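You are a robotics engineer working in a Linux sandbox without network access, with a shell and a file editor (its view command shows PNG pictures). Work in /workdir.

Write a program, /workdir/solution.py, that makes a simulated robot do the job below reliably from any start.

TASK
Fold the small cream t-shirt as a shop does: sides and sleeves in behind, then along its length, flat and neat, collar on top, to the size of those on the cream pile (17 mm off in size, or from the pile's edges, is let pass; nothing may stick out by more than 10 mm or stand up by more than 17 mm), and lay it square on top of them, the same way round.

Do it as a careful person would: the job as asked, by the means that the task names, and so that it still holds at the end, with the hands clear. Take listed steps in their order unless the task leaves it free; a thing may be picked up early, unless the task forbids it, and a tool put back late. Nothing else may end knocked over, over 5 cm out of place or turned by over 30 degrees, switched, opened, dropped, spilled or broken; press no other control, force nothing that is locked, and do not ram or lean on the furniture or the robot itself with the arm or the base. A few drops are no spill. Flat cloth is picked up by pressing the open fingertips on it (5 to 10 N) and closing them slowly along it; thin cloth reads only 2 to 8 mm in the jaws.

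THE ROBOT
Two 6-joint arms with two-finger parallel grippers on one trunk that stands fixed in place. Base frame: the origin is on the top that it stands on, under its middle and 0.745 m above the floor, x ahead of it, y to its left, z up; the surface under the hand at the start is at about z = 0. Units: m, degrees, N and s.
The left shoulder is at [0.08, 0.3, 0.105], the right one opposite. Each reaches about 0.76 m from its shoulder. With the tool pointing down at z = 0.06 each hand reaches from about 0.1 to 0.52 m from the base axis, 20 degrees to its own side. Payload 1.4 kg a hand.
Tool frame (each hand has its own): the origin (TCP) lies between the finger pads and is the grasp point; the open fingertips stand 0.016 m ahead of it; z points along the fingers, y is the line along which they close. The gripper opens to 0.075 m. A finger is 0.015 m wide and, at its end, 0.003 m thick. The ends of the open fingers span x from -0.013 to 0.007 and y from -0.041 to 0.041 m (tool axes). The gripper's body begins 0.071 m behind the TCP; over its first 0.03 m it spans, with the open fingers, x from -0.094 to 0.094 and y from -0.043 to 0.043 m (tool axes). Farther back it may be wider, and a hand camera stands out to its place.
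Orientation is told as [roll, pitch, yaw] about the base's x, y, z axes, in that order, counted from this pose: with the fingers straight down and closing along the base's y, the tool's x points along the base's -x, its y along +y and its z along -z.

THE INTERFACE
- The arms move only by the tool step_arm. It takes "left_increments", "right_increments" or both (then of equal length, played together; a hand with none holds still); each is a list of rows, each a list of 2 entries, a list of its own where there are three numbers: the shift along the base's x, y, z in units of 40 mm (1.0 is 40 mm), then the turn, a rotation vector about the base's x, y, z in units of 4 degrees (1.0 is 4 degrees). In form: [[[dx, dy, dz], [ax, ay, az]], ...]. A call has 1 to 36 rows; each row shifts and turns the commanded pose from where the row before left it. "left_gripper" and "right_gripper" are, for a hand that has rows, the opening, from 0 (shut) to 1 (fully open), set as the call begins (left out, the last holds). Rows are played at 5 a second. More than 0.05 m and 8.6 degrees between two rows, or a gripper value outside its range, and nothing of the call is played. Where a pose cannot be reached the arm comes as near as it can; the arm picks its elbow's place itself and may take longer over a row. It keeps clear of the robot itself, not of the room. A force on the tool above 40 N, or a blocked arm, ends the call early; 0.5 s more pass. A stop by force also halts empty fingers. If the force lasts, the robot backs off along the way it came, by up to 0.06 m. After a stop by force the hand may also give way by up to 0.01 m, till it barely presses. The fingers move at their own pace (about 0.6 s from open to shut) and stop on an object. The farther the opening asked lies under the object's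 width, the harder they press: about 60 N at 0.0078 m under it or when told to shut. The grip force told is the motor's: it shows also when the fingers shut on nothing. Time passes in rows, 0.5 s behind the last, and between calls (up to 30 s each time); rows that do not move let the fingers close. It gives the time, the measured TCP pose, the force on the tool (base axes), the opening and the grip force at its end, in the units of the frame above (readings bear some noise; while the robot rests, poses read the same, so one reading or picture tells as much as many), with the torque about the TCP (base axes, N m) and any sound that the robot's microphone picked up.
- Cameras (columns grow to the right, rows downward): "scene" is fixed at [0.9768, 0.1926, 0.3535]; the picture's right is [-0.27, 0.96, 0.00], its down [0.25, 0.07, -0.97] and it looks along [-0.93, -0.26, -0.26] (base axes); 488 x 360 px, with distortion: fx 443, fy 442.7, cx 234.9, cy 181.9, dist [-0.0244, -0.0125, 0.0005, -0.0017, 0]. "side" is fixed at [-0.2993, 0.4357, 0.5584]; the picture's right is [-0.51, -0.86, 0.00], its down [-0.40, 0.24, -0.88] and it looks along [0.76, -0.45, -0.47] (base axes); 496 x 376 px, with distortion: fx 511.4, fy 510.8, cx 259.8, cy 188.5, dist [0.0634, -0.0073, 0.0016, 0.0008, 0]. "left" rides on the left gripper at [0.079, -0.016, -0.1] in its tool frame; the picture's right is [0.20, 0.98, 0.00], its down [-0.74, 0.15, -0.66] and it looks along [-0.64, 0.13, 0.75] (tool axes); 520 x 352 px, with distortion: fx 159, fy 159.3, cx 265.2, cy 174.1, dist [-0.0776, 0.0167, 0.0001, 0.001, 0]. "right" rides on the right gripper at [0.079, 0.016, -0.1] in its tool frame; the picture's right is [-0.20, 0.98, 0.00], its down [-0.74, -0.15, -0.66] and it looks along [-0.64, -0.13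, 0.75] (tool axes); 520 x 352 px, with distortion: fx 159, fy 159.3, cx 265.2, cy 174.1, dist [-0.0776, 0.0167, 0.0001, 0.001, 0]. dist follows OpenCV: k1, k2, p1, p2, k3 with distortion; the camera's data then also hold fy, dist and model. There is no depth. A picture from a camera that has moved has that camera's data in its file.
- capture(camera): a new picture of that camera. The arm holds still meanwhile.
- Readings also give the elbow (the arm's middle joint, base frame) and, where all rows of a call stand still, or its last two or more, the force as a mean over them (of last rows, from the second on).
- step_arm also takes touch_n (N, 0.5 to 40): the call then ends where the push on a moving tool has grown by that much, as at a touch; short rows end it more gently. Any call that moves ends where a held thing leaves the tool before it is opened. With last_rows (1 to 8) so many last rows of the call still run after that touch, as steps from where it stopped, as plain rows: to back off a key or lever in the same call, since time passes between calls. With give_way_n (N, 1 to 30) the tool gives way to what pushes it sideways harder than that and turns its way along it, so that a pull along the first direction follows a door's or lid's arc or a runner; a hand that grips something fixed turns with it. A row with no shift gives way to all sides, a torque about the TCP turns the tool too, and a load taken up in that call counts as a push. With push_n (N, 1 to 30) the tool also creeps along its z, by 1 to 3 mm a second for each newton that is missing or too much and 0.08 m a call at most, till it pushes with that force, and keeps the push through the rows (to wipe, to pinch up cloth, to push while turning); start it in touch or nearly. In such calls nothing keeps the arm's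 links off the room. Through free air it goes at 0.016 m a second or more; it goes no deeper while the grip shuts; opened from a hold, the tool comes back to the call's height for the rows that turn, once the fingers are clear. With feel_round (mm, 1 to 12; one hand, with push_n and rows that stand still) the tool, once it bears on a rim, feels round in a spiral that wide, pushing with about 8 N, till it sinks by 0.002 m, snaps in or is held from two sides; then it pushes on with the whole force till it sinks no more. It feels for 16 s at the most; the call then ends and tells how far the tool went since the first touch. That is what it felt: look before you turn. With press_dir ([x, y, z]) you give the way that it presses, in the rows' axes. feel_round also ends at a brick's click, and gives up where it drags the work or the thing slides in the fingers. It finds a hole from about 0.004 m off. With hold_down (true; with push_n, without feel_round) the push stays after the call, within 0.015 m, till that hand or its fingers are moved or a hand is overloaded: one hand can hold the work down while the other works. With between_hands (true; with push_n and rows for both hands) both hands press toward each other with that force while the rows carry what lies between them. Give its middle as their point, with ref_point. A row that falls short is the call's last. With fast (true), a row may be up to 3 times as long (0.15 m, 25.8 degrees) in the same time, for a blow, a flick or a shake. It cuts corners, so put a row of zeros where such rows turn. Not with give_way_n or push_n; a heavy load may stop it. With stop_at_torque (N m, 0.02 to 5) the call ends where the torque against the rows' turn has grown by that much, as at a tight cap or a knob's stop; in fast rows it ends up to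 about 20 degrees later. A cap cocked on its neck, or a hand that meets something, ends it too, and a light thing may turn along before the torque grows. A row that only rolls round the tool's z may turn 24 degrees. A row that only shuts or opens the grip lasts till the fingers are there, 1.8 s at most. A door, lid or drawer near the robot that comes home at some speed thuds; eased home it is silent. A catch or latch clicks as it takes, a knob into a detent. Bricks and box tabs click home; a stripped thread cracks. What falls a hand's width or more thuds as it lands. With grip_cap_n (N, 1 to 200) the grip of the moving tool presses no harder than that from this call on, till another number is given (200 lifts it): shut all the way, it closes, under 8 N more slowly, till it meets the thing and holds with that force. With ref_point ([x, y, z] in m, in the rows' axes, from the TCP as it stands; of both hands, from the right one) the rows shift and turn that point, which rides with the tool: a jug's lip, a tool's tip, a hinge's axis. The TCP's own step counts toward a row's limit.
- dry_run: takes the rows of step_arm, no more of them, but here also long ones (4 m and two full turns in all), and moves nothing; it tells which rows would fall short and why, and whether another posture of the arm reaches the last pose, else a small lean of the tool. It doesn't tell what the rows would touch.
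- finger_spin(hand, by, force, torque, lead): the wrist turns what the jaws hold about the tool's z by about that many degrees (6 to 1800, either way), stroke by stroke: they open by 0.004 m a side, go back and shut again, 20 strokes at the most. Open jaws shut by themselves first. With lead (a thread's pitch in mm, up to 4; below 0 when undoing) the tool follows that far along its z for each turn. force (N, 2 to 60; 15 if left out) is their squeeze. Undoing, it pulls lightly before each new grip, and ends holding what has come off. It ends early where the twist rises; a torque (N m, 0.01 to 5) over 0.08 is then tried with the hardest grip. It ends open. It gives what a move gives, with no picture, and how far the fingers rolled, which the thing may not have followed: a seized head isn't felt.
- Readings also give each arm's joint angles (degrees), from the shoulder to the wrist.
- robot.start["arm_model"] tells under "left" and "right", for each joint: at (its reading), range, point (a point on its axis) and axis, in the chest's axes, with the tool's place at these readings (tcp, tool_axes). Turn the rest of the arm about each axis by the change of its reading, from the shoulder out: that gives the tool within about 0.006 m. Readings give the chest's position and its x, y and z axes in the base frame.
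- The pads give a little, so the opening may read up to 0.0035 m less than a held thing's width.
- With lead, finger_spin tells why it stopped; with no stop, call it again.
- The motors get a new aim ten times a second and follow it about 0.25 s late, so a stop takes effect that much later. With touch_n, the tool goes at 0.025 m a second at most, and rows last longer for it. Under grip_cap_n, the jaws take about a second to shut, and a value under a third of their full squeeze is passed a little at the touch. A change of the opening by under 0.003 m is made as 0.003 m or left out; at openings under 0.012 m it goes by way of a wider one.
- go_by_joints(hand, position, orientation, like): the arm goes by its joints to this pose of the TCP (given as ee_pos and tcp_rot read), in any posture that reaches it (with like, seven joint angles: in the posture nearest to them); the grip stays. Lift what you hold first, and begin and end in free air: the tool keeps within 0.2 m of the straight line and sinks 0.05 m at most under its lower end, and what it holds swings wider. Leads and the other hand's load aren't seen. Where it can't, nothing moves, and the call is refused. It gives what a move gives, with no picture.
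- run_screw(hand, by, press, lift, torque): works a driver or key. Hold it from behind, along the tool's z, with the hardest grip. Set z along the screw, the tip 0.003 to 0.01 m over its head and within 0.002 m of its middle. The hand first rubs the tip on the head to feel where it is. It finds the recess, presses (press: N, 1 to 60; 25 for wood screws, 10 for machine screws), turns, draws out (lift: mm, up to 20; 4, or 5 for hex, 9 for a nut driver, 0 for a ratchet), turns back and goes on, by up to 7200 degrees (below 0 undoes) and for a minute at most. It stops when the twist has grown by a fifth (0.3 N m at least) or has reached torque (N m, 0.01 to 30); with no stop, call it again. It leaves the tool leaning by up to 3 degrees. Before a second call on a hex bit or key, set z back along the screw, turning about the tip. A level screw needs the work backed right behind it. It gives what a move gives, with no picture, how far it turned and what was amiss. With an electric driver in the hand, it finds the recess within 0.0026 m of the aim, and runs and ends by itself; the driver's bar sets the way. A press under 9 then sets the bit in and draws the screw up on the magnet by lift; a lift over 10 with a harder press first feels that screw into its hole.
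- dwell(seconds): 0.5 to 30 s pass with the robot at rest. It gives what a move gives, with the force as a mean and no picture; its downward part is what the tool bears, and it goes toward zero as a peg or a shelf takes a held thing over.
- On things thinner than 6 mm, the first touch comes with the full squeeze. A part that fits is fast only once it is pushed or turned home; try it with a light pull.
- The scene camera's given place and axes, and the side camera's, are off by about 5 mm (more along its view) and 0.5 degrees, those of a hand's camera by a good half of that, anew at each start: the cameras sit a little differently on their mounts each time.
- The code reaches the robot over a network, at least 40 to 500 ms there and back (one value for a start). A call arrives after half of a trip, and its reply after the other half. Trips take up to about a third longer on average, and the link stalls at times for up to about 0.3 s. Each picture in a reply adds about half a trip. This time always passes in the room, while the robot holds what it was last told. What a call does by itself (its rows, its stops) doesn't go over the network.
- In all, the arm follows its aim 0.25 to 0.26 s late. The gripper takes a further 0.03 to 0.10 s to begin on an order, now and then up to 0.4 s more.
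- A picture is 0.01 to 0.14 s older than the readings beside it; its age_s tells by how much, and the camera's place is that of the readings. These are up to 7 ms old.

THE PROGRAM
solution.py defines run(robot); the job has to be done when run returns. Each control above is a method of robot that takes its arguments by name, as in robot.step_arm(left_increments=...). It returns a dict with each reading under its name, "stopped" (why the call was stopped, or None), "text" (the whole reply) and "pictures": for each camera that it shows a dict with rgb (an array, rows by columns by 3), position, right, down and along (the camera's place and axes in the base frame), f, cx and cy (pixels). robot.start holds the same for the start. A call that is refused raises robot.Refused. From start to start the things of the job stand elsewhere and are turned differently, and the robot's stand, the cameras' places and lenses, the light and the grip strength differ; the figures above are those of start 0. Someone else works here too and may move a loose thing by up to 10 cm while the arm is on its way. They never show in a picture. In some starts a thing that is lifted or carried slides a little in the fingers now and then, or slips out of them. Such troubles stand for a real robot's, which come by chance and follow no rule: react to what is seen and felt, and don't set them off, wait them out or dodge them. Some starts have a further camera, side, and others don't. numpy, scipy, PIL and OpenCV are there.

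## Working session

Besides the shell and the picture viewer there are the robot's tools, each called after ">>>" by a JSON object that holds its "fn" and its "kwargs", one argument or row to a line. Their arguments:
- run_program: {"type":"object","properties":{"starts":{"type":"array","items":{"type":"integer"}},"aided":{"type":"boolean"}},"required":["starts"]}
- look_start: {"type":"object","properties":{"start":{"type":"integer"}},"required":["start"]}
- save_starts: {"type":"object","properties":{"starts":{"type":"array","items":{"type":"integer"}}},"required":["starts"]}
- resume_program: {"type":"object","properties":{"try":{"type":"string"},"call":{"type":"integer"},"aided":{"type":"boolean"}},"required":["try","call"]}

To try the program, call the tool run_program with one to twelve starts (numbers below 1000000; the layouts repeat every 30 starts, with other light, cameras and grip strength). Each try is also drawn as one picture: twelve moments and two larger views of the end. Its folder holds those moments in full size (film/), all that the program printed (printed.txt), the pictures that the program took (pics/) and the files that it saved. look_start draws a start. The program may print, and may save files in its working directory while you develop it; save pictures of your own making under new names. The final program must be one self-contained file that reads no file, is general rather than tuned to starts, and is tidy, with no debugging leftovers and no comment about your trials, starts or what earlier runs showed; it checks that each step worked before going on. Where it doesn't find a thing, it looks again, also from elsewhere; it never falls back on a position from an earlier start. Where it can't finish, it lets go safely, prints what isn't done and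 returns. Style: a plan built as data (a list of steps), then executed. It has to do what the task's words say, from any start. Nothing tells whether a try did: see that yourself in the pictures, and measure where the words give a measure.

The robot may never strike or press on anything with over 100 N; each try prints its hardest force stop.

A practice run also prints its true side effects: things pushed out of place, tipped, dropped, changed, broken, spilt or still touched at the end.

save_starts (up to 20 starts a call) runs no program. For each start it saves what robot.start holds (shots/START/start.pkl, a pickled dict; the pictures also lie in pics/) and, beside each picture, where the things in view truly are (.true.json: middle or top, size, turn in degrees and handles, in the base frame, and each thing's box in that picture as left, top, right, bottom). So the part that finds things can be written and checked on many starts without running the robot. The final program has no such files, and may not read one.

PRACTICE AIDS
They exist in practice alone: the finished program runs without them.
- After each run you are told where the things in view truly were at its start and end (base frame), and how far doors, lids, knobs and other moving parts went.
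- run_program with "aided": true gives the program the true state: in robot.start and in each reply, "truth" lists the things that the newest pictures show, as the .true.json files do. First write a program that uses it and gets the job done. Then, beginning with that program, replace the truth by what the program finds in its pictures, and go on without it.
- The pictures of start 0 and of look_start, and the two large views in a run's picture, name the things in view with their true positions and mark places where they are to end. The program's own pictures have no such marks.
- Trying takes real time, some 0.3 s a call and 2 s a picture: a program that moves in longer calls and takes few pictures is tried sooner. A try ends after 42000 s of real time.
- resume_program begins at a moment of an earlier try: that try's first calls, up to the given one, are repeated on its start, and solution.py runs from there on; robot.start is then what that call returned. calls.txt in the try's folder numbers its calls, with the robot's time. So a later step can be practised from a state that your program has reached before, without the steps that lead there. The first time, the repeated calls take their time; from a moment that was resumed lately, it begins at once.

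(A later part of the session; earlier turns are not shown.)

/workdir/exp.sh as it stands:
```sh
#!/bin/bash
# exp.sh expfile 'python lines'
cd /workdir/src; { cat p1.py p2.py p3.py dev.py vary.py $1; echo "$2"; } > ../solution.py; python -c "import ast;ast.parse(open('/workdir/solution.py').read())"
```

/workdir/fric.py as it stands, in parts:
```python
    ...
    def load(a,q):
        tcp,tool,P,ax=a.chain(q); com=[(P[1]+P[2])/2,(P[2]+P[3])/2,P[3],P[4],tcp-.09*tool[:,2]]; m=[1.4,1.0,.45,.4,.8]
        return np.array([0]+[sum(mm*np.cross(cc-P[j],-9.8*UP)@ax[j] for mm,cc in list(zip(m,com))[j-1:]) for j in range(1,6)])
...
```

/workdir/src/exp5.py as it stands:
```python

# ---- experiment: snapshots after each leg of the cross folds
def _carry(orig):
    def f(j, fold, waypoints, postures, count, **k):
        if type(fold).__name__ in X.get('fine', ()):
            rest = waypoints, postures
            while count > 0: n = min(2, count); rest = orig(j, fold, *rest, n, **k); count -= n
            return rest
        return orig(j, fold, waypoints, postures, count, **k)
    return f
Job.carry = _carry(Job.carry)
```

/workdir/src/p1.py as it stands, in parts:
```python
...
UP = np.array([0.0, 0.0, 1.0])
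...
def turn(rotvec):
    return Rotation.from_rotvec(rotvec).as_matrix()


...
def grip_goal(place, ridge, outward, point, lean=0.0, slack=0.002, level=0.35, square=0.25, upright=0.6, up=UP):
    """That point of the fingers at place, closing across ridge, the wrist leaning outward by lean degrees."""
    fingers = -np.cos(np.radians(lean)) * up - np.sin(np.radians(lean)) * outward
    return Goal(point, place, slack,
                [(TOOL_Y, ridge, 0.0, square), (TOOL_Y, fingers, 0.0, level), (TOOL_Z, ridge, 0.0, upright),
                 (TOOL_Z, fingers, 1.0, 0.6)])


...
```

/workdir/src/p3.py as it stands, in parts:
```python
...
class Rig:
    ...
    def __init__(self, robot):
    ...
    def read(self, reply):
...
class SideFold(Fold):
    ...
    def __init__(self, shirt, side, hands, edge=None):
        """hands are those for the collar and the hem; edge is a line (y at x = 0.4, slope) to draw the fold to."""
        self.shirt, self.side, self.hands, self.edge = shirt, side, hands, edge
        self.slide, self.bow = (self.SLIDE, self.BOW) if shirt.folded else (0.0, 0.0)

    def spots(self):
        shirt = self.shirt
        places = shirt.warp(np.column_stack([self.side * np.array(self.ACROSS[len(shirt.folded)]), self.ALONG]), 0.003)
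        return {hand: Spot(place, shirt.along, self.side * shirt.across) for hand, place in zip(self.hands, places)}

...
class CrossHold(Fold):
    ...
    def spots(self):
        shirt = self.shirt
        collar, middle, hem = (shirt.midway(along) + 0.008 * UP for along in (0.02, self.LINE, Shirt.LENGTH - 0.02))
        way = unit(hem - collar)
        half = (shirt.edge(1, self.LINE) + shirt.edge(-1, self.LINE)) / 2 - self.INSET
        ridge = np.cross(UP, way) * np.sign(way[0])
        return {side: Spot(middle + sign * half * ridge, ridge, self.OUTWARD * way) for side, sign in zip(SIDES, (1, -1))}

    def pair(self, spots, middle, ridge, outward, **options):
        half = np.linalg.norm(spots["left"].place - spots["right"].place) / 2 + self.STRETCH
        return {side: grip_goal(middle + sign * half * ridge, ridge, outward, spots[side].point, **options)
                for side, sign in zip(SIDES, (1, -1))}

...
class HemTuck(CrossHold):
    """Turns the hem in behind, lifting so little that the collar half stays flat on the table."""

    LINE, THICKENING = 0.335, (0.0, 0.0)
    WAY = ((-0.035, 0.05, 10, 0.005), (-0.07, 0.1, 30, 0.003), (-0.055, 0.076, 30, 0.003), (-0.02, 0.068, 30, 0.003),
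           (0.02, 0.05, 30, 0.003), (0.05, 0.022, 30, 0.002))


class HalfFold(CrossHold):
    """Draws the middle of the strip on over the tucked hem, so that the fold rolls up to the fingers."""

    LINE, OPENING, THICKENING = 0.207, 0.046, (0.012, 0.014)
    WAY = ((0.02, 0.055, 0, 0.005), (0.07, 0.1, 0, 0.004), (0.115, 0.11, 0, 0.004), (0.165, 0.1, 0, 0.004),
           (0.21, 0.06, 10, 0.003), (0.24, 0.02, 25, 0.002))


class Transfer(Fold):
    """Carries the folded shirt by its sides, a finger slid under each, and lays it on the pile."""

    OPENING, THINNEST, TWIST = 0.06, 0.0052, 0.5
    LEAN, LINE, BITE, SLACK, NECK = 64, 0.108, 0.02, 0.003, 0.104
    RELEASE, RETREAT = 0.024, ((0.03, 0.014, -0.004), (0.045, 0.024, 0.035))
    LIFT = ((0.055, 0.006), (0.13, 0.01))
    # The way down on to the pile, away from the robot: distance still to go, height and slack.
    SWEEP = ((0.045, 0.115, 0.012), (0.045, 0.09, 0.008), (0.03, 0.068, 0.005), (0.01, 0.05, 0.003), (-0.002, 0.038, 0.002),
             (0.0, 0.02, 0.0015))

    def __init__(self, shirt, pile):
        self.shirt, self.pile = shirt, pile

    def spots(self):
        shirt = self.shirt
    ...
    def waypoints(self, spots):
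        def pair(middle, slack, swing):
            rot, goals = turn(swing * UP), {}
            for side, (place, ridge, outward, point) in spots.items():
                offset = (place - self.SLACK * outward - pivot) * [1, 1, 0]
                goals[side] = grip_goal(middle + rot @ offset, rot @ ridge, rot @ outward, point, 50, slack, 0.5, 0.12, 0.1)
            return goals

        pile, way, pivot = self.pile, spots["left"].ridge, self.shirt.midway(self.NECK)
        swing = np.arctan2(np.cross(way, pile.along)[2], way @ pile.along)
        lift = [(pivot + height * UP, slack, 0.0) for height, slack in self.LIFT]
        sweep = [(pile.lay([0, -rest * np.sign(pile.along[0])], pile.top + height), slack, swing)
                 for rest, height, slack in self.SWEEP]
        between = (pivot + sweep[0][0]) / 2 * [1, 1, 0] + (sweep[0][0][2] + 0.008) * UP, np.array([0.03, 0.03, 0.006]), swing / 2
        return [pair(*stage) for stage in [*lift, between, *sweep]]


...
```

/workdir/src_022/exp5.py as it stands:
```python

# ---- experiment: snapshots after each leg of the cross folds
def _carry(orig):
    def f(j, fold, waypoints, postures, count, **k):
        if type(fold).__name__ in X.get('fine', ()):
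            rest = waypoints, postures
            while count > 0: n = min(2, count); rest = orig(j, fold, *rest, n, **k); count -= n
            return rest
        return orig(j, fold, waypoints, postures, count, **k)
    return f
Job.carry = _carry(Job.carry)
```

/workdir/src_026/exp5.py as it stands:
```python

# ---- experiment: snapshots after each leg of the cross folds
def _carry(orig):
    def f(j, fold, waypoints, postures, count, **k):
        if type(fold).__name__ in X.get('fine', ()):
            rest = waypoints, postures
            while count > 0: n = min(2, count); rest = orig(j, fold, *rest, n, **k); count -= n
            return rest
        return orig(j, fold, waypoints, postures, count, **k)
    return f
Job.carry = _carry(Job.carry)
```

View /workdir/v/a.png

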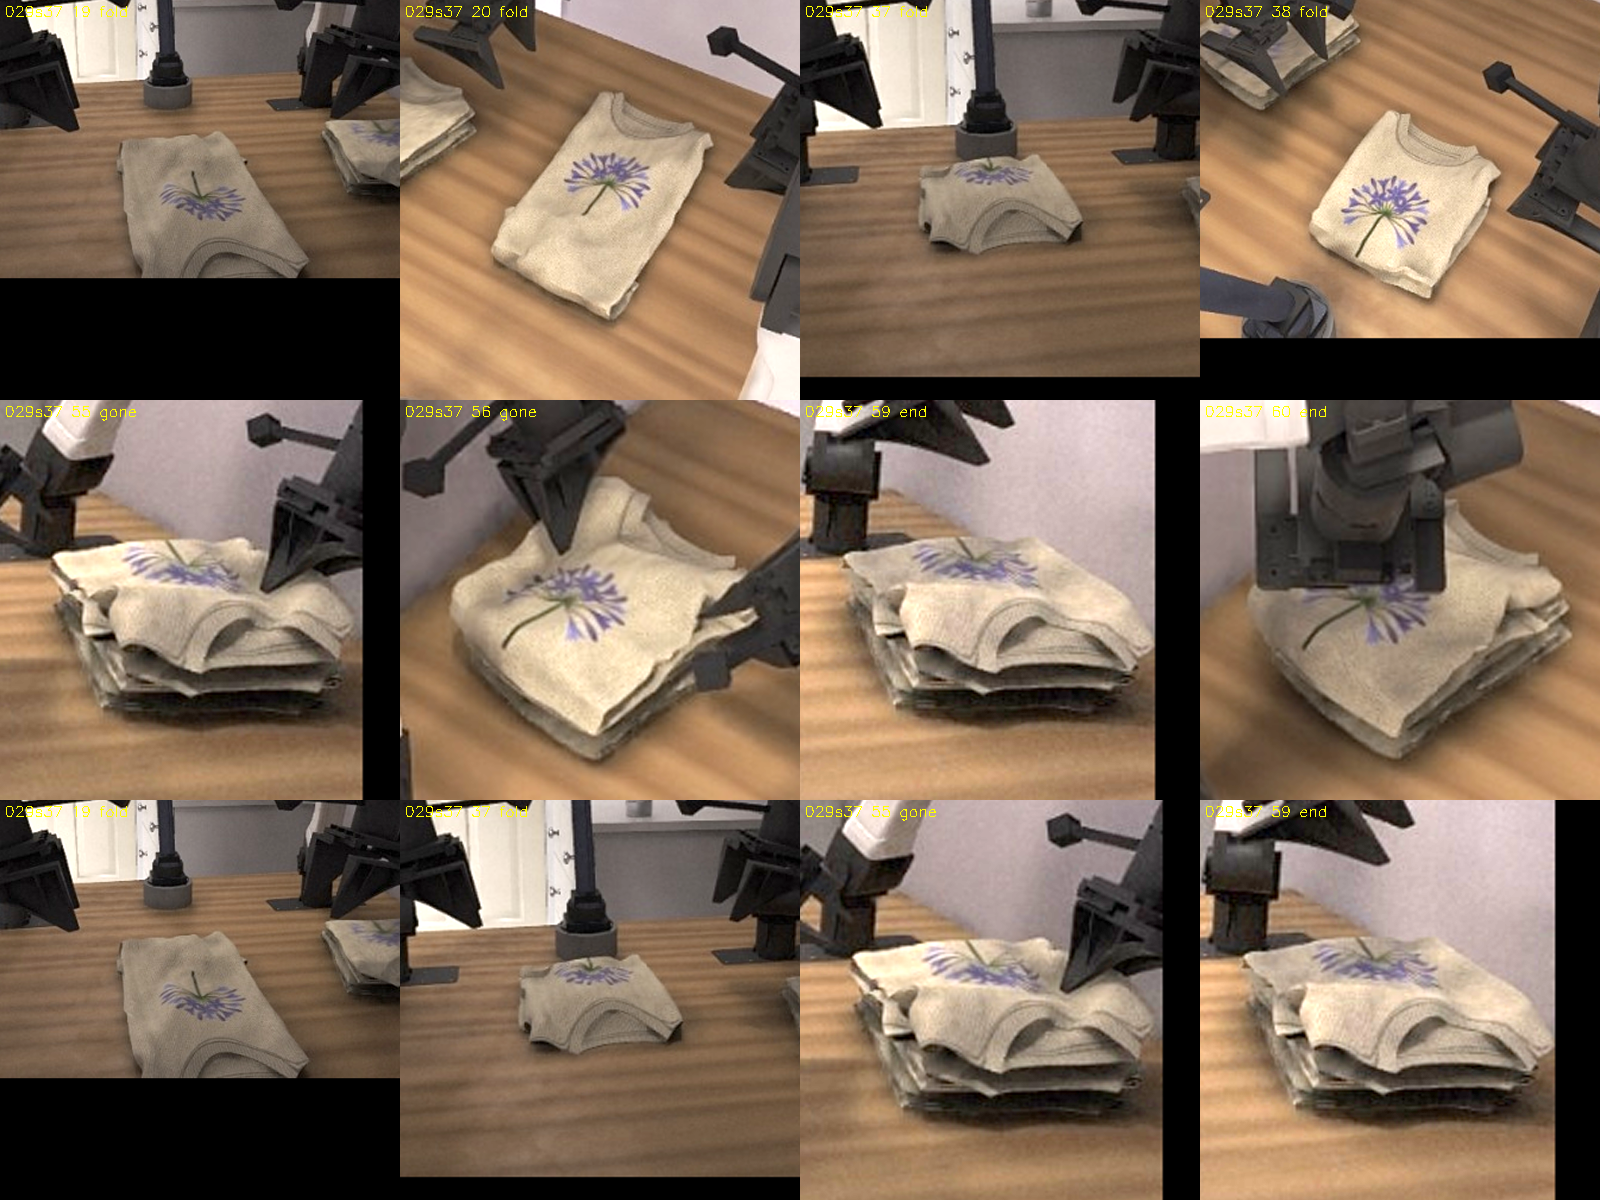

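```bash
cd /workdir && export OMP_NUM_THREADS=1 OPENBLAS_NUM_THREADS=1; sed -n '/^== 4/,/^== 7/p' runs/029_start37/log.txt | sed -E 's/ w[0-9]+ / /; s/  +/ /g' | tail -32 | cut -c1-230; ls runs/029_start37/*grip*; python - <<'E'
import cv2,glob,numpy as np
d='runs/029_start37/'
a=[cv2.resize(cv2.imread(f),(780,528)) for f in sorted(glob.glob(d+'s04[3-6]*'))]
cv2.imwrite('v/a.png',np.vstack([np.hstack(a[:2]),np.hstack(a[2:])]))
E
python crop.py v/b.png 4 390 029s37:held:-4 029s37:held:-3  029s37:held:-2 029s37:held:-1
```

```text
t158 n16 tips [124.1 37.5 28.3] [124.1 -86.2 24.7] gap [7. 2.9] Fz 1.4 0.3 
 miss [ 0.3 -0.2 2.5] [ 0.4 -1.5 1.2] dq [0.7 0.7]
t160 n3 open=0.028 tips [124. 37.9 26.3] [124.2 -86. 24.6] gap [28.2 27.8] Fz 0.7 1.7 
t162 n7 tips [108.5 58.1 100.7] [119.5 -98.8 101.5] gap [28.2 27.8] Fz -1.2 -1.6 
 miss [-0.9 -2.1 1.9] [ 0.4 2.1 -0. ] dq [0.7 0.5]
t171 n21 open=0.075 tips [235.2 145.5 136.1] [ 236.3 -170.9 138.3] gap [74.9 74.6] Fz -0.6 -0.7 
 miss [-0.4 2.2 -2.9] [-2.3 -0.8 -0.9] dq [1.5 0.5]
 fit35 l [80.] tip own [-151.9 78.4] z136.1 marks 0 shirt [317.7 -6.5 181.4] [-17.8 -16.8 25.4 18. 90.9 75.8 12.5 77.7 90. -4.8 25.4] pile [353.3 289.8 172.9 -1.7]
 fit36 r [100.] tip own [155.9 89.3] z137.4 marks 0 shirt [320.8 -11.5 181.9] [-17.7 -19. 23. 18. 95.6 76.5 14.3 79.7 90.9 -3.4 25.1] pile [353. 290.6 172.9 -1.6]
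== 5 look at the pile again call 127
t177 n22 open=0.075 tips [313.1 362.7 132.2] [295.8 226.7 131.6] gap [74.9 74.6] Fz -1.5 0.1 
 miss [ 0.4 -0.7 2.4] [-0.4 -2.1 2.3] dq [1.2 0.6]
 fit39 l [94.3] tip own [-374.7 -2.3] z129.5 marks 0 shirt [320.8 -11.3 181.9] [-17.7 -19.3 22.9 18. 95.6 76.5 14.3 79.8 91. -3.3 25.1] pile [354.4 291.1 172. -1.1]
 fit40 r [91.1] tip own [-235. 12.6] z125.4 marks 0 shirt [320.8 -11.8 181.9] [-17.7 -19.2 23. 18. 95.7 76.5 14.3 79.9 91. -3.3 25.1] pile [353.4 292.1 172.1 -0.2]
t178 n3 open=0.075 tips [319.8 361.2 107. ] [317.2 221.4 99.8] gap [74.9 74.6] Fz 0.0 -0.5 
 miss [-4. -1. 0.5] [ 2. -0.9 -1.7] dq [0.8 0.2]
 fit41 l [97.1] tip own [-373.8 -11.2] z106.8 marks 0 shirt [321. -11.8 181.9] [-17.7 -18.9 23.1 18. 95.8 76.6 14.4 79.9 91. -3.3 25. ] pile [353.3 291.9 171.8 -0. ]
 fit42 r [91.3] tip own [-234.8 -5. ] z101.6 marks 0 shirt [321. -11.9 181.9] [-17.7 -19. 23.1 18. 95.7 76.6 14.3 79.9 91. -3.3 25. ] pile [353.2 291.7 171.9 0.1]
== 6 take the shirt up by its shoulders call 133
t182 n13 open=0.06 tips [211.3 77.3 86.9] [ 213.8 -126.3 87. ] gap [59.8 59.8] Fz 0.6 -0.1 
 miss [ 3.4 2.6 -2.6] [-1.6 1.6 -2.7] dq [1.2 0.8]
 fit43 l [75.] tip own [-86.3 107.7] z94.0 marks 0 shirt [323. -11.3 181.3] [-17.6 -20.4 22.9 18. 97.6 75.7 13.3 79.2 90.6 -3.8 19.2] pile [352.9 292.1 171.9 0.8]
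 fit44 r [68.2] tip own [112.4 106.3] z86.1 marks 0 shirt [322.2 -12.7 180.8] [-17.6 -19.4 24. 18. 96.8 75.8 13.5 78.6 90.8 -3.5 23.9] pile [352.9 292.4 171.9 0.8]
t184 n6 tips [209.6 70.1 53.3] [ 214.3 -121.8 55.7] gap [59.8 59.8] Fz 1.3 1.7 
 miss [-2. 0.3 -1.2] [-0.7 -0.4 1.2] dq [0.5 0.7]
t186 n4 tips [213.9 68.8 39.9] [ 213.7 -121. 35.8] gap [59.8 59.8] Fz 1.4 0.8 
 miss [ 2.2 -1. 4.4] [-1.4 0.3 0.2] dq [0.7 0.3]
t188 n8 push=3.0 tips [214.6 67.3 39.7] [ 214.1 -119.9 35. ] gap [59.5 59.5] Fz 3.8 2.5 
t190 n7 push=3.0 tips [222.2 34.9 31.3] [213.2 -82.5 30.1] gap [59.5 59.5] Fz 2.4 1.5 
t191 n5 open=0.0 tips [225.9 43.5 17.1] [210.8 -97.9 13.2] gap [5.8 3.5] Fz 2.1 1.0 
t193 n3 tips [221.4 46.2 26.4] [208.2 -98.9 27.9] gap [5.8 3.5] Fz -0.8 -0.6 
== 7 lay the shirt on the pile call 144
runs/029_start37/s045_grip_left.jpg
runs/029_start37/s046_grip_right.jpg
```

View /workdir/v/a.png

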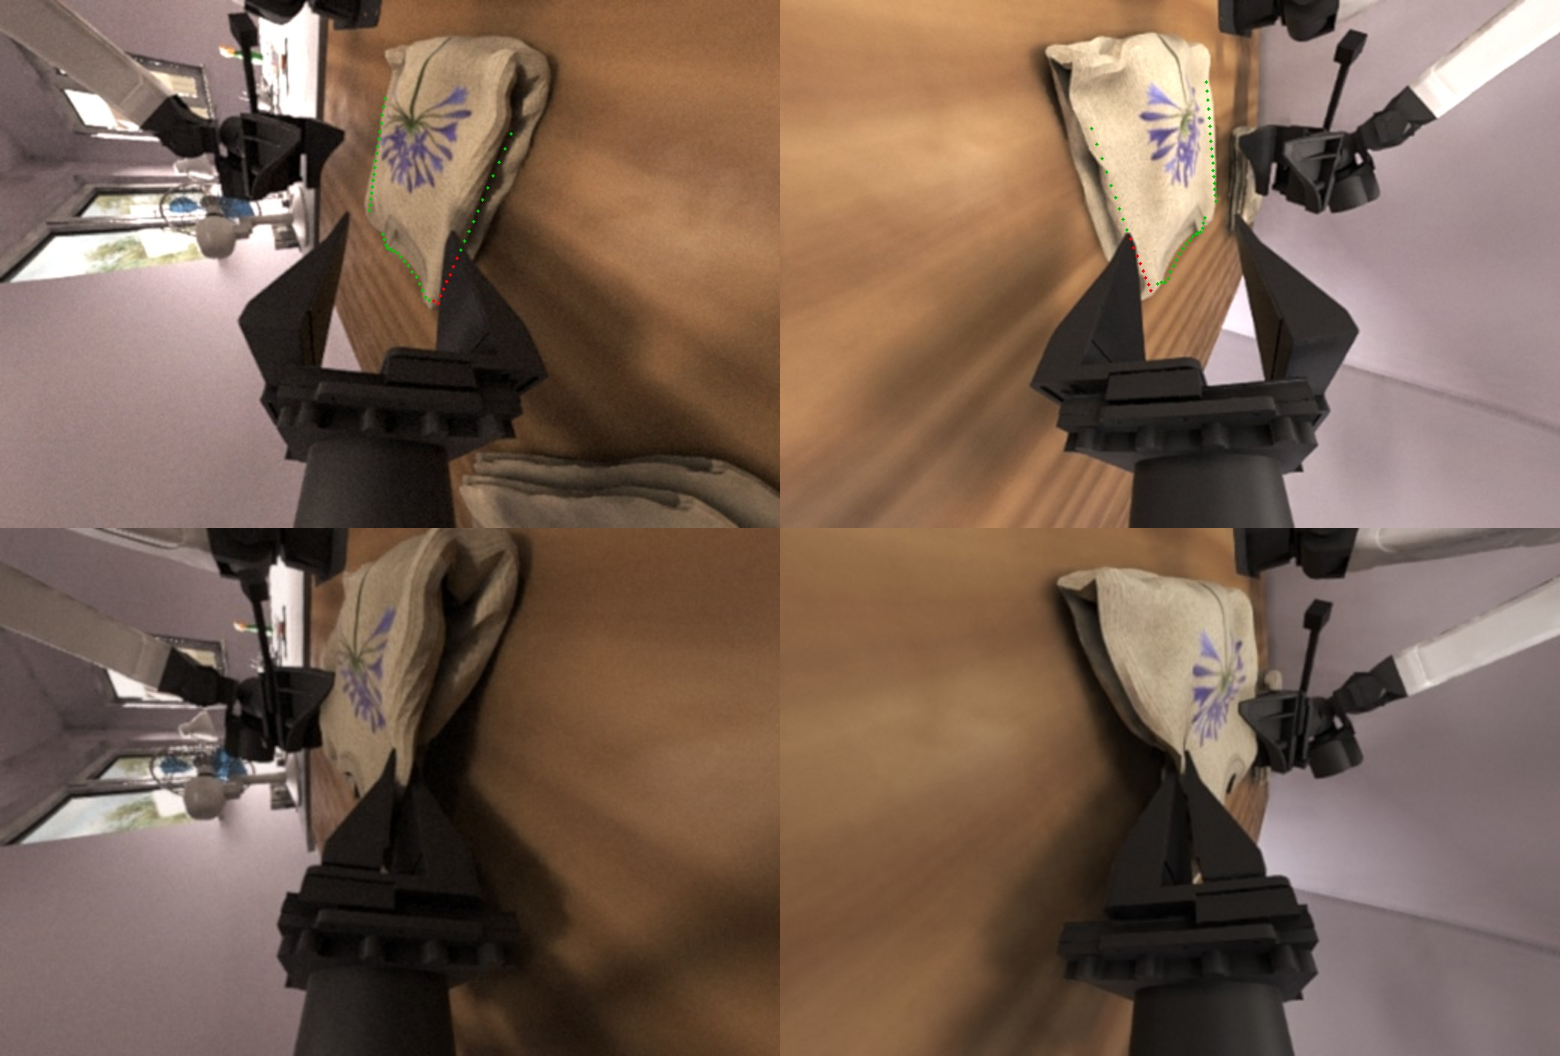

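View /workdir/v/b.png

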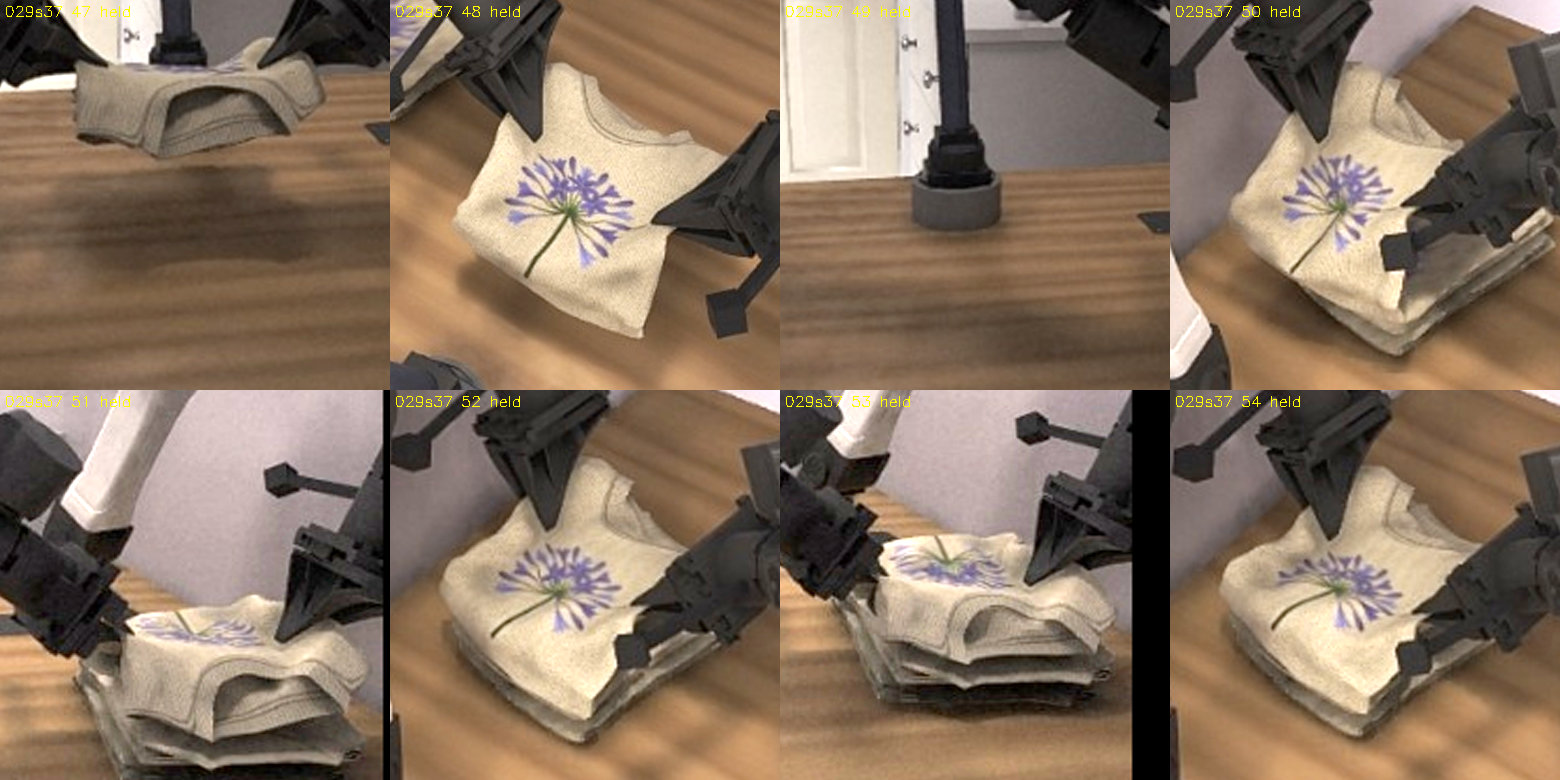

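```bash
cd /workdir && export OMP_NUM_THREADS=1 OPENBLAS_NUM_THREADS=1; ls runs/029_start37/ | grep -E 's0(2[5-9]|3)'; python - <<'E'
import cv2,glob,numpy as np,pickle
D=pickle.load(open('runs/029_start37/views.pkl','rb'))
ims=[]
for n,box in ((35,None),(36,None),(43,None),(44,None)):
    v=[d for d in D['views'] if d['n']==n][0]; im=v['pic']['rgb'][:,:,::-1]
    c=np.array([.215,-.012,.02]); l=(c-v['place'])@v['axes']; u=l[:2]/l[2]*159+[265,174]; h=.16*159/l[2]; size=760; s=size/2/h
    im=cv2.warpAffine(im,np.array([[s,0,size/2-s*u[0]],[0,s,size/2-s*u[1]]]),(size,size),flags=cv2.INTER_CUBIC); ims.append(np.clip(im*(245/np.percentile(im,99)),0,255).astype(np.uint8)[80:680])
cv2.imwrite('v/a.png',np.vstack([np.hstack(ims[:2]),np.hstack(ims[2:])]))
E
```

```text
s025_fit_left.jpg
s026_fit_right.jpg
s027_fit_left.jpg
s028_fit_right.jpg
s029_held_scene.jpg
s030_held_side.jpg
s031_held_scene.jpg
s032_held_side.jpg
s033_held_scene.jpg
s034_held_side.jpg
s035_fit_left.jpg
s036_fit_right.jpg
s037_fold_scene.jpg
s038_fold_side.jpg
s039_fit_left.jpg
```

View /workdir/v/a.png

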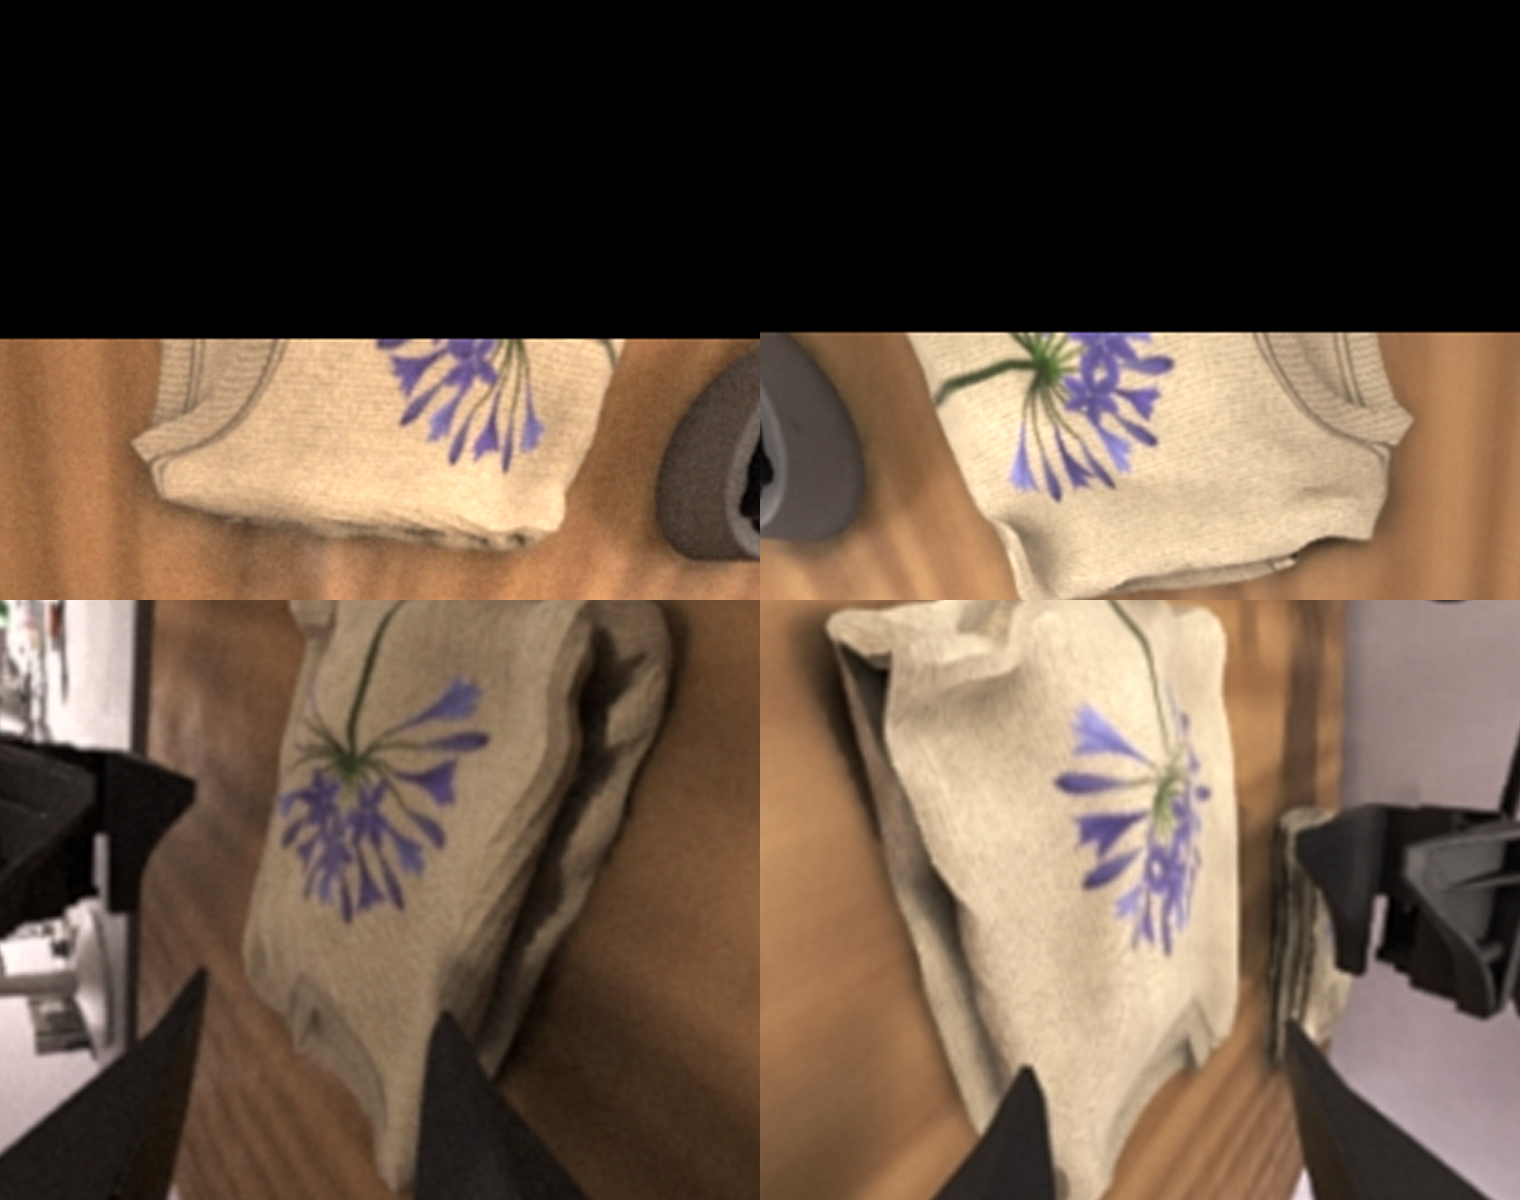

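```bash
cd /workdir && export OMP_NUM_THREADS=1 OPENBLAS_NUM_THREADS=1; python - <<'E'
import re
p='src/p3.py'; s=open(p).read()
s=s.replace("LINE, THICKENING = 0.335, (0.0, 0.0)","LINE, THICKENING = 0.345, (0.0, 0.0)")
s=s.replace("""    WAY = ((-0.035, 0.05, 10, 0.005), (-0.07, 0.1, 30, 0.003), (-0.055, 0.076, 30, 0.003), (-0.02, 0.068, 30, 0.003),
           (0.02, 0.05, 30, 0.003), (0.05, 0.022, 30, 0.002))""","""    WAY = ((-0.035, 0.05, 10, 0.005), (-0.07, 0.095, 30, 0.003), (-0.058, 0.068, 30, 0.003), (-0.025, 0.06, 30, 0.003),
           (0.01, 0.045, 30, 0.003), (0.038, 0.022, 30, 0.002))""")
s=s.replace("LINE, OPENING, THICKENING = 0.207, 0.046","LINE, OPENING, THICKENING = 0.22, 0.048")
old=s[s.index("    # The way down on to the pile, away from the robot"):s.index("    def __init__(self, shirt, pile):")]
s=s.replace(old,'''    # The way down on to the pile, away from the robot: distance still to go, height, slack and how far the front is tipped up.
    SWEEP = ((0.05, 0.12, 0.012, 15), (0.05, 0.095, 0.008, 15), (0.035, 0.07, 0.005, 15), (0.012, 0.048, 0.003, 15),
             (-0.003, 0.032, 0.002, 15), (0.0, 0.02, 0.0015, 3))

''')
old=s[s.index("        def pair(middle, slack, swing):"):s.index("        pile, way, pivot = self.pile")]
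s=s.replace(old,'''        def pair(middle, slack, swing, pitch=0):
            rot, tip, goals = turn(swing * UP), turn(np.radians(pitch) * np.sign(way[0]) * np.cross(way, UP)), {}
            for side, (place, ridge, outward, point) in spots.items():
                offset = (place - self.SLACK * outward - pivot) * [1, 1, 0]
                goals[side] = grip_goal(middle + rot @ offset, rot @ tip @ ridge, rot @ outward, point, 50, slack, 0.5, 0.12, 0.1,
                                        rot @ tip @ UP)
            return goals

''')
s=s.replace("""pile.top + height), slack, swing)
                 for rest, height, slack in self.SWEEP]""","""pile.top + height), slack, swing, pitch)
                 for rest, height, slack, pitch in self.SWEEP]""")
open(p,'w').write(s)
E
cat sim.py; timeout 550 python sim.py v/s.pkl 20 12 6 18 2>&1 | tail -60
```

```text
"""Kinematic stand-in for the robot: runs the Job's planning on the true layouts."""
import sys,pickle,time,numpy as np
from lay import layout
src=''.join(open('/workdir/src/%s.py'%n).read() for n in ('p1','p2','p3')); exec(src,globals())
np.set_printoptions(precision=0,suppress=True,linewidth=220)
class Fake:
    class Refused(Exception): pass
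    def __init__(s,n):
        s.start=pickle.load(open(f'/workdir/shots/{n%30}/start.pkl','rb')); s.A=[Arm(s.start,h) for h in SIDES]
        s.q=np.array([a.rest for a in s.A]); s.pose=[list(a.chain(q)[:2]) for a,q in zip(s.A,s.q)]; s.gap=[.075,.075]; s.trace=[]; s.t=0; s.tag=''
        s.real=[p[0] for p in s.pose]; s.start.update(s.reply())
    def reply(s):
        r=dict(t=s.t,stopped=None,text='')
        for k,h in enumerate(SIDES):
            r[h+'_ee_pos']=s.real[k]; r[h+'_tcp_rot']=Rotation.from_matrix(s.pose[k][1]@TOOL_DOWN).as_euler('xyz',degrees=True)
            r[h+'_joint angles']=np.insert(np.degrees(s.q[k]),2,0); r[h+'_finger_gap']=s.gap[k]; r[h+'_contact_force']=[0,0,0]
        return r
    def dry_run(s,**k): return dict(text='every row is in reach')
    def step_arm(s,**k):
        n=len(k.get('left_increments') or k['right_increments'])
        for i in range(n):
            for j,h in enumerate(SIDES):
                if h+'_increments' in k:
                    d,a=np.array(k[h+'_increments'][i]); s.pose[j]=[s.pose[j][0]+.04*d,turn(np.radians(4)*a)@s.pose[j][1]]
                    low=lambda:(s.pose[j][0]+s.pose[j][1]@FINGERTIP)[2]-abs(s.pose[j][1][2,1])*s.gap[j]/2
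                    if 'push_n' in k: s.pose[j][0]=s.pose[j][0]-UP*(low()-.002+.0025*k['push_n'])
                    s.real[j]=s.pose[j][0]+UP*max(0,.002-low())
                    s.q[j]=s.A[j].angles_for(s.real[j],s.pose[j][1],s.q[j])
                    if h+'_gripper' in k: s.gap[j]=max(k[h+'_gripper']*.075,s.thick)
            s.trace.append((s.tag,s.q.copy()))
        assert len(s.trace)<2500
        s.t+=n*.2+.8; return s.reply()
    thick=.0033
def truth(n):
    sh,pt,_=layout(n); N=np.array(sh['neck']); c=np.array(sh['own_corners']); v=(c[0]+c[1])/2-N
    return [N[0],N[1],np.arctan2(v[1],v[0])],[*pt['centre'][:2],np.radians(pt['yaw']+270)]
def make(n):
    Rig.TRAIL=np.zeros(6); R=Fake(n); j=Job(R); sh,pl=truth(n)
    j.world.forget(j.world.slots[j.shirt][:3],sh,Shirt.SPREAD[:3]); j.world.forget(j.world.slots[j.pile][:3],pl,Pile.SPREAD[:3]); j.room=.475; j.keep_clear_of_pile()
    j.touch=lambda h:None; j.rig.view=lambda side:None; j.fit=lambda views,things:np.ones((len(views),len(things)))
    R.notes=[]; carry=j.carry
    def c(fold,w,*a,**k):
        r=carry(fold,w,*a,**k); goal=w[len(w)-len(r[0])-1]; tp=j.tips()
        T=[a.chain(q)[1] for a,q in zip(R.A,R.q)]
        e=[np.linalg.norm(t-goal[h].place)*1e3 for t,h in zip(tp,SIDES)]
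        def ang(t,g): return '%.0f%+.0f%+.0f'%tuple(np.degrees([np.arcsin(abs(t[:,2]@unit(tp[0]-tp[1]))),np.arcsin(t[:,1]@g.aims[0][1]),np.arcsin(t[:,2]@g.aims[0][1])]))
        if isinstance(fold,Transfer):
            if len(r[0]) in (0,5): R.notes.append('|%s e%.0f '%(type(fold).__name__[4],max(e))+' '.join(ang(t,goal[h]) for t,h in zip(T,SIDES)))
        elif (type(fold),len(r[0])) in ((HemTuck,4),(HemTuck,0),(HalfFold,0)): R.notes.append('x%.0f e%.0f ln%+.0f%+.0f'%(tp[:,0].mean()*1e3,max(e),*[np.degrees(np.arcsin(-t[2,1]*np.sign(t[:,1]@j.shirt.along))) for t in T]))
        elif not r[0] and max(e)>12: R.notes.append('e%.0f'%max(e))
        return r
    j.carry=c
    return R,j
if __name__=='__main__':
    out={}
    for n in map(int,sys.argv[2:]):
        R,j=make(n); t=time.time()
        try:
            for name,step,a in PLAN[1:]: R.tag=name; step(j,**a)
        except AssertionError: print('diverged',R.tag); continue
        out[n]=R.trace; Q=np.array([q for _,q in R.trace]); B=[a.balls(a.chain(Q[:,k])) for k,a in enumerate(R.A)]
        g=(np.linalg.norm(B[0][:,:,None]-B[1][:,None],axis=-1)-Arm.RADII[:,None]-Arm.RADII).min((1,2))
        sg=np.min([(np.linalg.norm(b[:,Arm.WRIST][:,:,None]-b[:,Arm.UPPER][:,None],axis=-1)-Arm.RADII[Arm.WRIST][:,None]-Arm.RADII[Arm.UPPER]).min((1,2)) for b in B],0)
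        lim=np.min([np.degrees(np.minimum(Q[:,k]-a.low,a.high-Q[:,k])).min(1) for k,a in enumerate(R.A)],0)
        st=lambda i:[p[0] for p in PLAN].index(R.trace[i][0]); print(n,'aa%.0f@%d'%(g.min()*1e3,st(g.argmin())),'self%.0f@%d'%(sg.min()*1e3,st(sg.argmin())),'lim%.0f@%d'%(lim.min(),st(lim.argmin())),*[x for x in R.notes if x],flush=True)
    pickle.dump(out,open(sys.argv[1],'wb'))
20 aa15@2 self78@1 lim4@2 x388 e10 ln+18+7 x495 e10 ln+19-2 x616 e10 ln-6-31 |s e2 59-2+1 57+1-2 |s e0 67+2+5 48-1+2
12 aa15@2 self63@1 lim4@7 x386 e10 ln+13+14 x494 e10 ln+8+9 x616 e10 ln-9-25 |s e8 54-1-2 4+0-2 |s e0 54+1+1 4-0+2
6 aa14@1 self6@7 lim3@7 x371 e10 ln+24+23 x264 e10 ln+22+22 x143 e10 ln+7+12 |s e11 21-1-1 57-2+0 |s e0 33-1-1 53+1-1
18 aa14@2 self7@4 lim4@2 x364 e10 ln+24+24 x256 e10 ln+27+16 x133 e10 ln+11+8 |s e8 1-0+2 56-1+1 |s e0 4-0-2 54+1-1
```

```bash
cd /workdir && ./exp.sh exp5.py 'RESUME=("026_start%d"%START,3,3); X=dict(fine=["HemTuck"])'
```

```text
(no output)
```

>>> {"fn": "resume_program", "kwargs": {
  "try": "026_start50",
  "call": 57,
  "aided": true
}}

```text
start 50: the program ran to its end; ended at 237 s after 109 calls; force stops 0; side effects: none; picture: runs/030_start50/film.png
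truly, at the start (base frame, m): small cream t-shirt middle [0.318, 0.12, 0.002], its own corners (two of the hem, then the upper outer ends) [[0.559, -0.033, 0.002], [0.539, 0.299, 0.002], [0.189, 0.365, 0.003], [0.218, -0.139, 0.003]], the middle of its top edge [0.115, 0.108, 0.002], 100% lying open; folded cream t-shirt middle [0.466, -0.206, 0.031], turned 74.0 degrees; folded cream t-shirt middle [0.471, -0.198, 0.01], turned 71.0 degrees; paper offcut middle [0.42, 0.58, 0.015], its own corners [[0.477, 0.545, 0.015], [0.482, 0.605, 0.015], [0.363, 0.615, 0.015], [0.358, 0.555, 0.015]], 100% lying open; blank watercolour sheet middle [0.405, 0.73, 0.015], its own corners [[0.495, 0.675, 0.015], [0.489, 0.794, 0.015], [0.315, 0.785, 0.015], [0.321, 0.666, 0.015]], 100% lying open
truly, at the end (base frame, m): small cream t-shirt middle [0.49, -0.212, 0.059], its own corners (two of the hem, then the upper outer ends) [[0.454, -0.279, 0.068], [0.434, -0.161, 0.047], [0.436, -0.264, 0.053], [0.461, -0.148, 0.061]], the middle of its top edge [0.373, -0.195, 0.043], 26% lying open; folded cream t-shirt middle [0.466, -0.206, 0.031], turned 74.0 degrees; folded cream t-shirt middle [0.471, -0.198, 0.01], turned 72.0 degrees
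```

>>> {"fn": "resume_program", "kwargs": {
  "try": "026_start37",
  "call": 62,
  "aided": true
}}

```text
start 37: the program ran to its end; ended at 227 s after 108 calls; force stops 0; side effects: none; picture: runs/031_start37/film.png
truly, at the start (base frame, m): small cream t-shirt middle [0.381, -0.123, 0.002], its own corners (two of the hem, then the upper outer ends) [[0.127, 0.006, 0.002], [0.177, -0.323, 0.002], [0.532, -0.355, 0.003], [0.456, 0.144, 0.003]], the middle of its top edge [0.582, -0.092, 0.002], 100% lying open; folded cream t-shirt middle [0.358, 0.298, 0.031], turned -99.0 degrees; folded cream t-shirt middle [0.355, 0.284, 0.01], turned -101.0 degrees; desk fan middle [0.602, -0.595, 0.215], turned -20.0 degrees; desk fan speed dial middle [0.578, -0.661, 0.062], turned to 0.0 degrees (shut 0.0, open 120.0); desk fan vanes middle [0.587, -0.635, 0.28], turned to 0.0 degrees (shut 0.0, open 180.0)
truly, at the end (base frame, m): small cream t-shirt middle [0.338, 0.312, 0.058], its own corners (two of the hem, then the upper outer ends) [[0.416, 0.355, 0.048], [0.362, 0.255, 0.047], [0.409, 0.32, 0.049], [0.374, 0.271, 0.045]], the middle of its top edge [0.437, 0.304, 0.045], 27% lying open; folded cream t-shirt middle [0.358, 0.298, 0.031], turned -99.0 degrees; folded cream t-shirt middle [0.355, 0.284, 0.01], turned -101.0 degrees
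truly, parts that move: desk fan speed dial turns from 0 (shut) to 120 (open) degrees: 0 at the start, 0 to 0 on the way, 0 at the end; desk fan vanes turns from 0 (shut) to 180 (open) degrees: 0 at the start, 0 to 0 on the way, 0 at the end
```

>>> {"fn": "resume_program", "kwargs": {
  "try": "026_start132",
  "call": 57,
  "aided": true
}}

```text
start 132: the program ran to its end; ended at 260 s after 109 calls; force stops 0; side effects: none; picture: runs/032_start132/film.png
truly, at the start (base frame, m): small cream t-shirt middle [0.319, 0.065, 0.002], its own corners (two of the hem, then the upper outer ends) [[0.552, -0.1, 0.002], [0.549, 0.233, 0.002], [0.202, 0.316, 0.003], [0.206, -0.188, 0.003]], the middle of its top edge [0.116, 0.064, 0.002], 100% lying open; folded cream t-shirt middle [0.375, -0.373, 0.031], turned 98.0 degrees; folded cream t-shirt middle [0.373, -0.37, 0.01], turned 96.0 degrees; paper offcut middle [0.37, 0.53, 0.015], its own corners [[0.427, 0.495, 0.015], [0.432, 0.555, 0.015], [0.313, 0.565, 0.015], [0.308, 0.505, 0.015]], 100% lying open; blank watercolour sheet middle [0.355, 0.68, 0.015], its own corners [[0.445, 0.625, 0.015], [0.439, 0.744, 0.015], [0.265, 0.735, 0.015], [0.271, 0.616, 0.015]], 100% lying open
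truly, at the end (base frame, m): small cream t-shirt middle [0.399, -0.371, 0.06], its own corners (two of the hem, then the upper outer ends) [[0.348, -0.465, 0.046], [0.368, -0.312, 0.061], [0.356, -0.433, 0.062], [0.343, -0.314, 0.061]], the middle of its top edge [0.286, -0.399, 0.043], 25% lying open; folded cream t-shirt middle [0.374, -0.372, 0.031], turned 98.0 degrees; folded cream t-shirt middle [0.372, -0.369, 0.01], turned 96.0 degrees; paper offcut middle [0.37, 0.53, 0.015], its own corners [[0.427, 0.495, 0.015], [0.432, 0.555, 0.015], [0.313, 0.565, 0.015], [0.308, 0.505, 0.015]], 100% lying open
```

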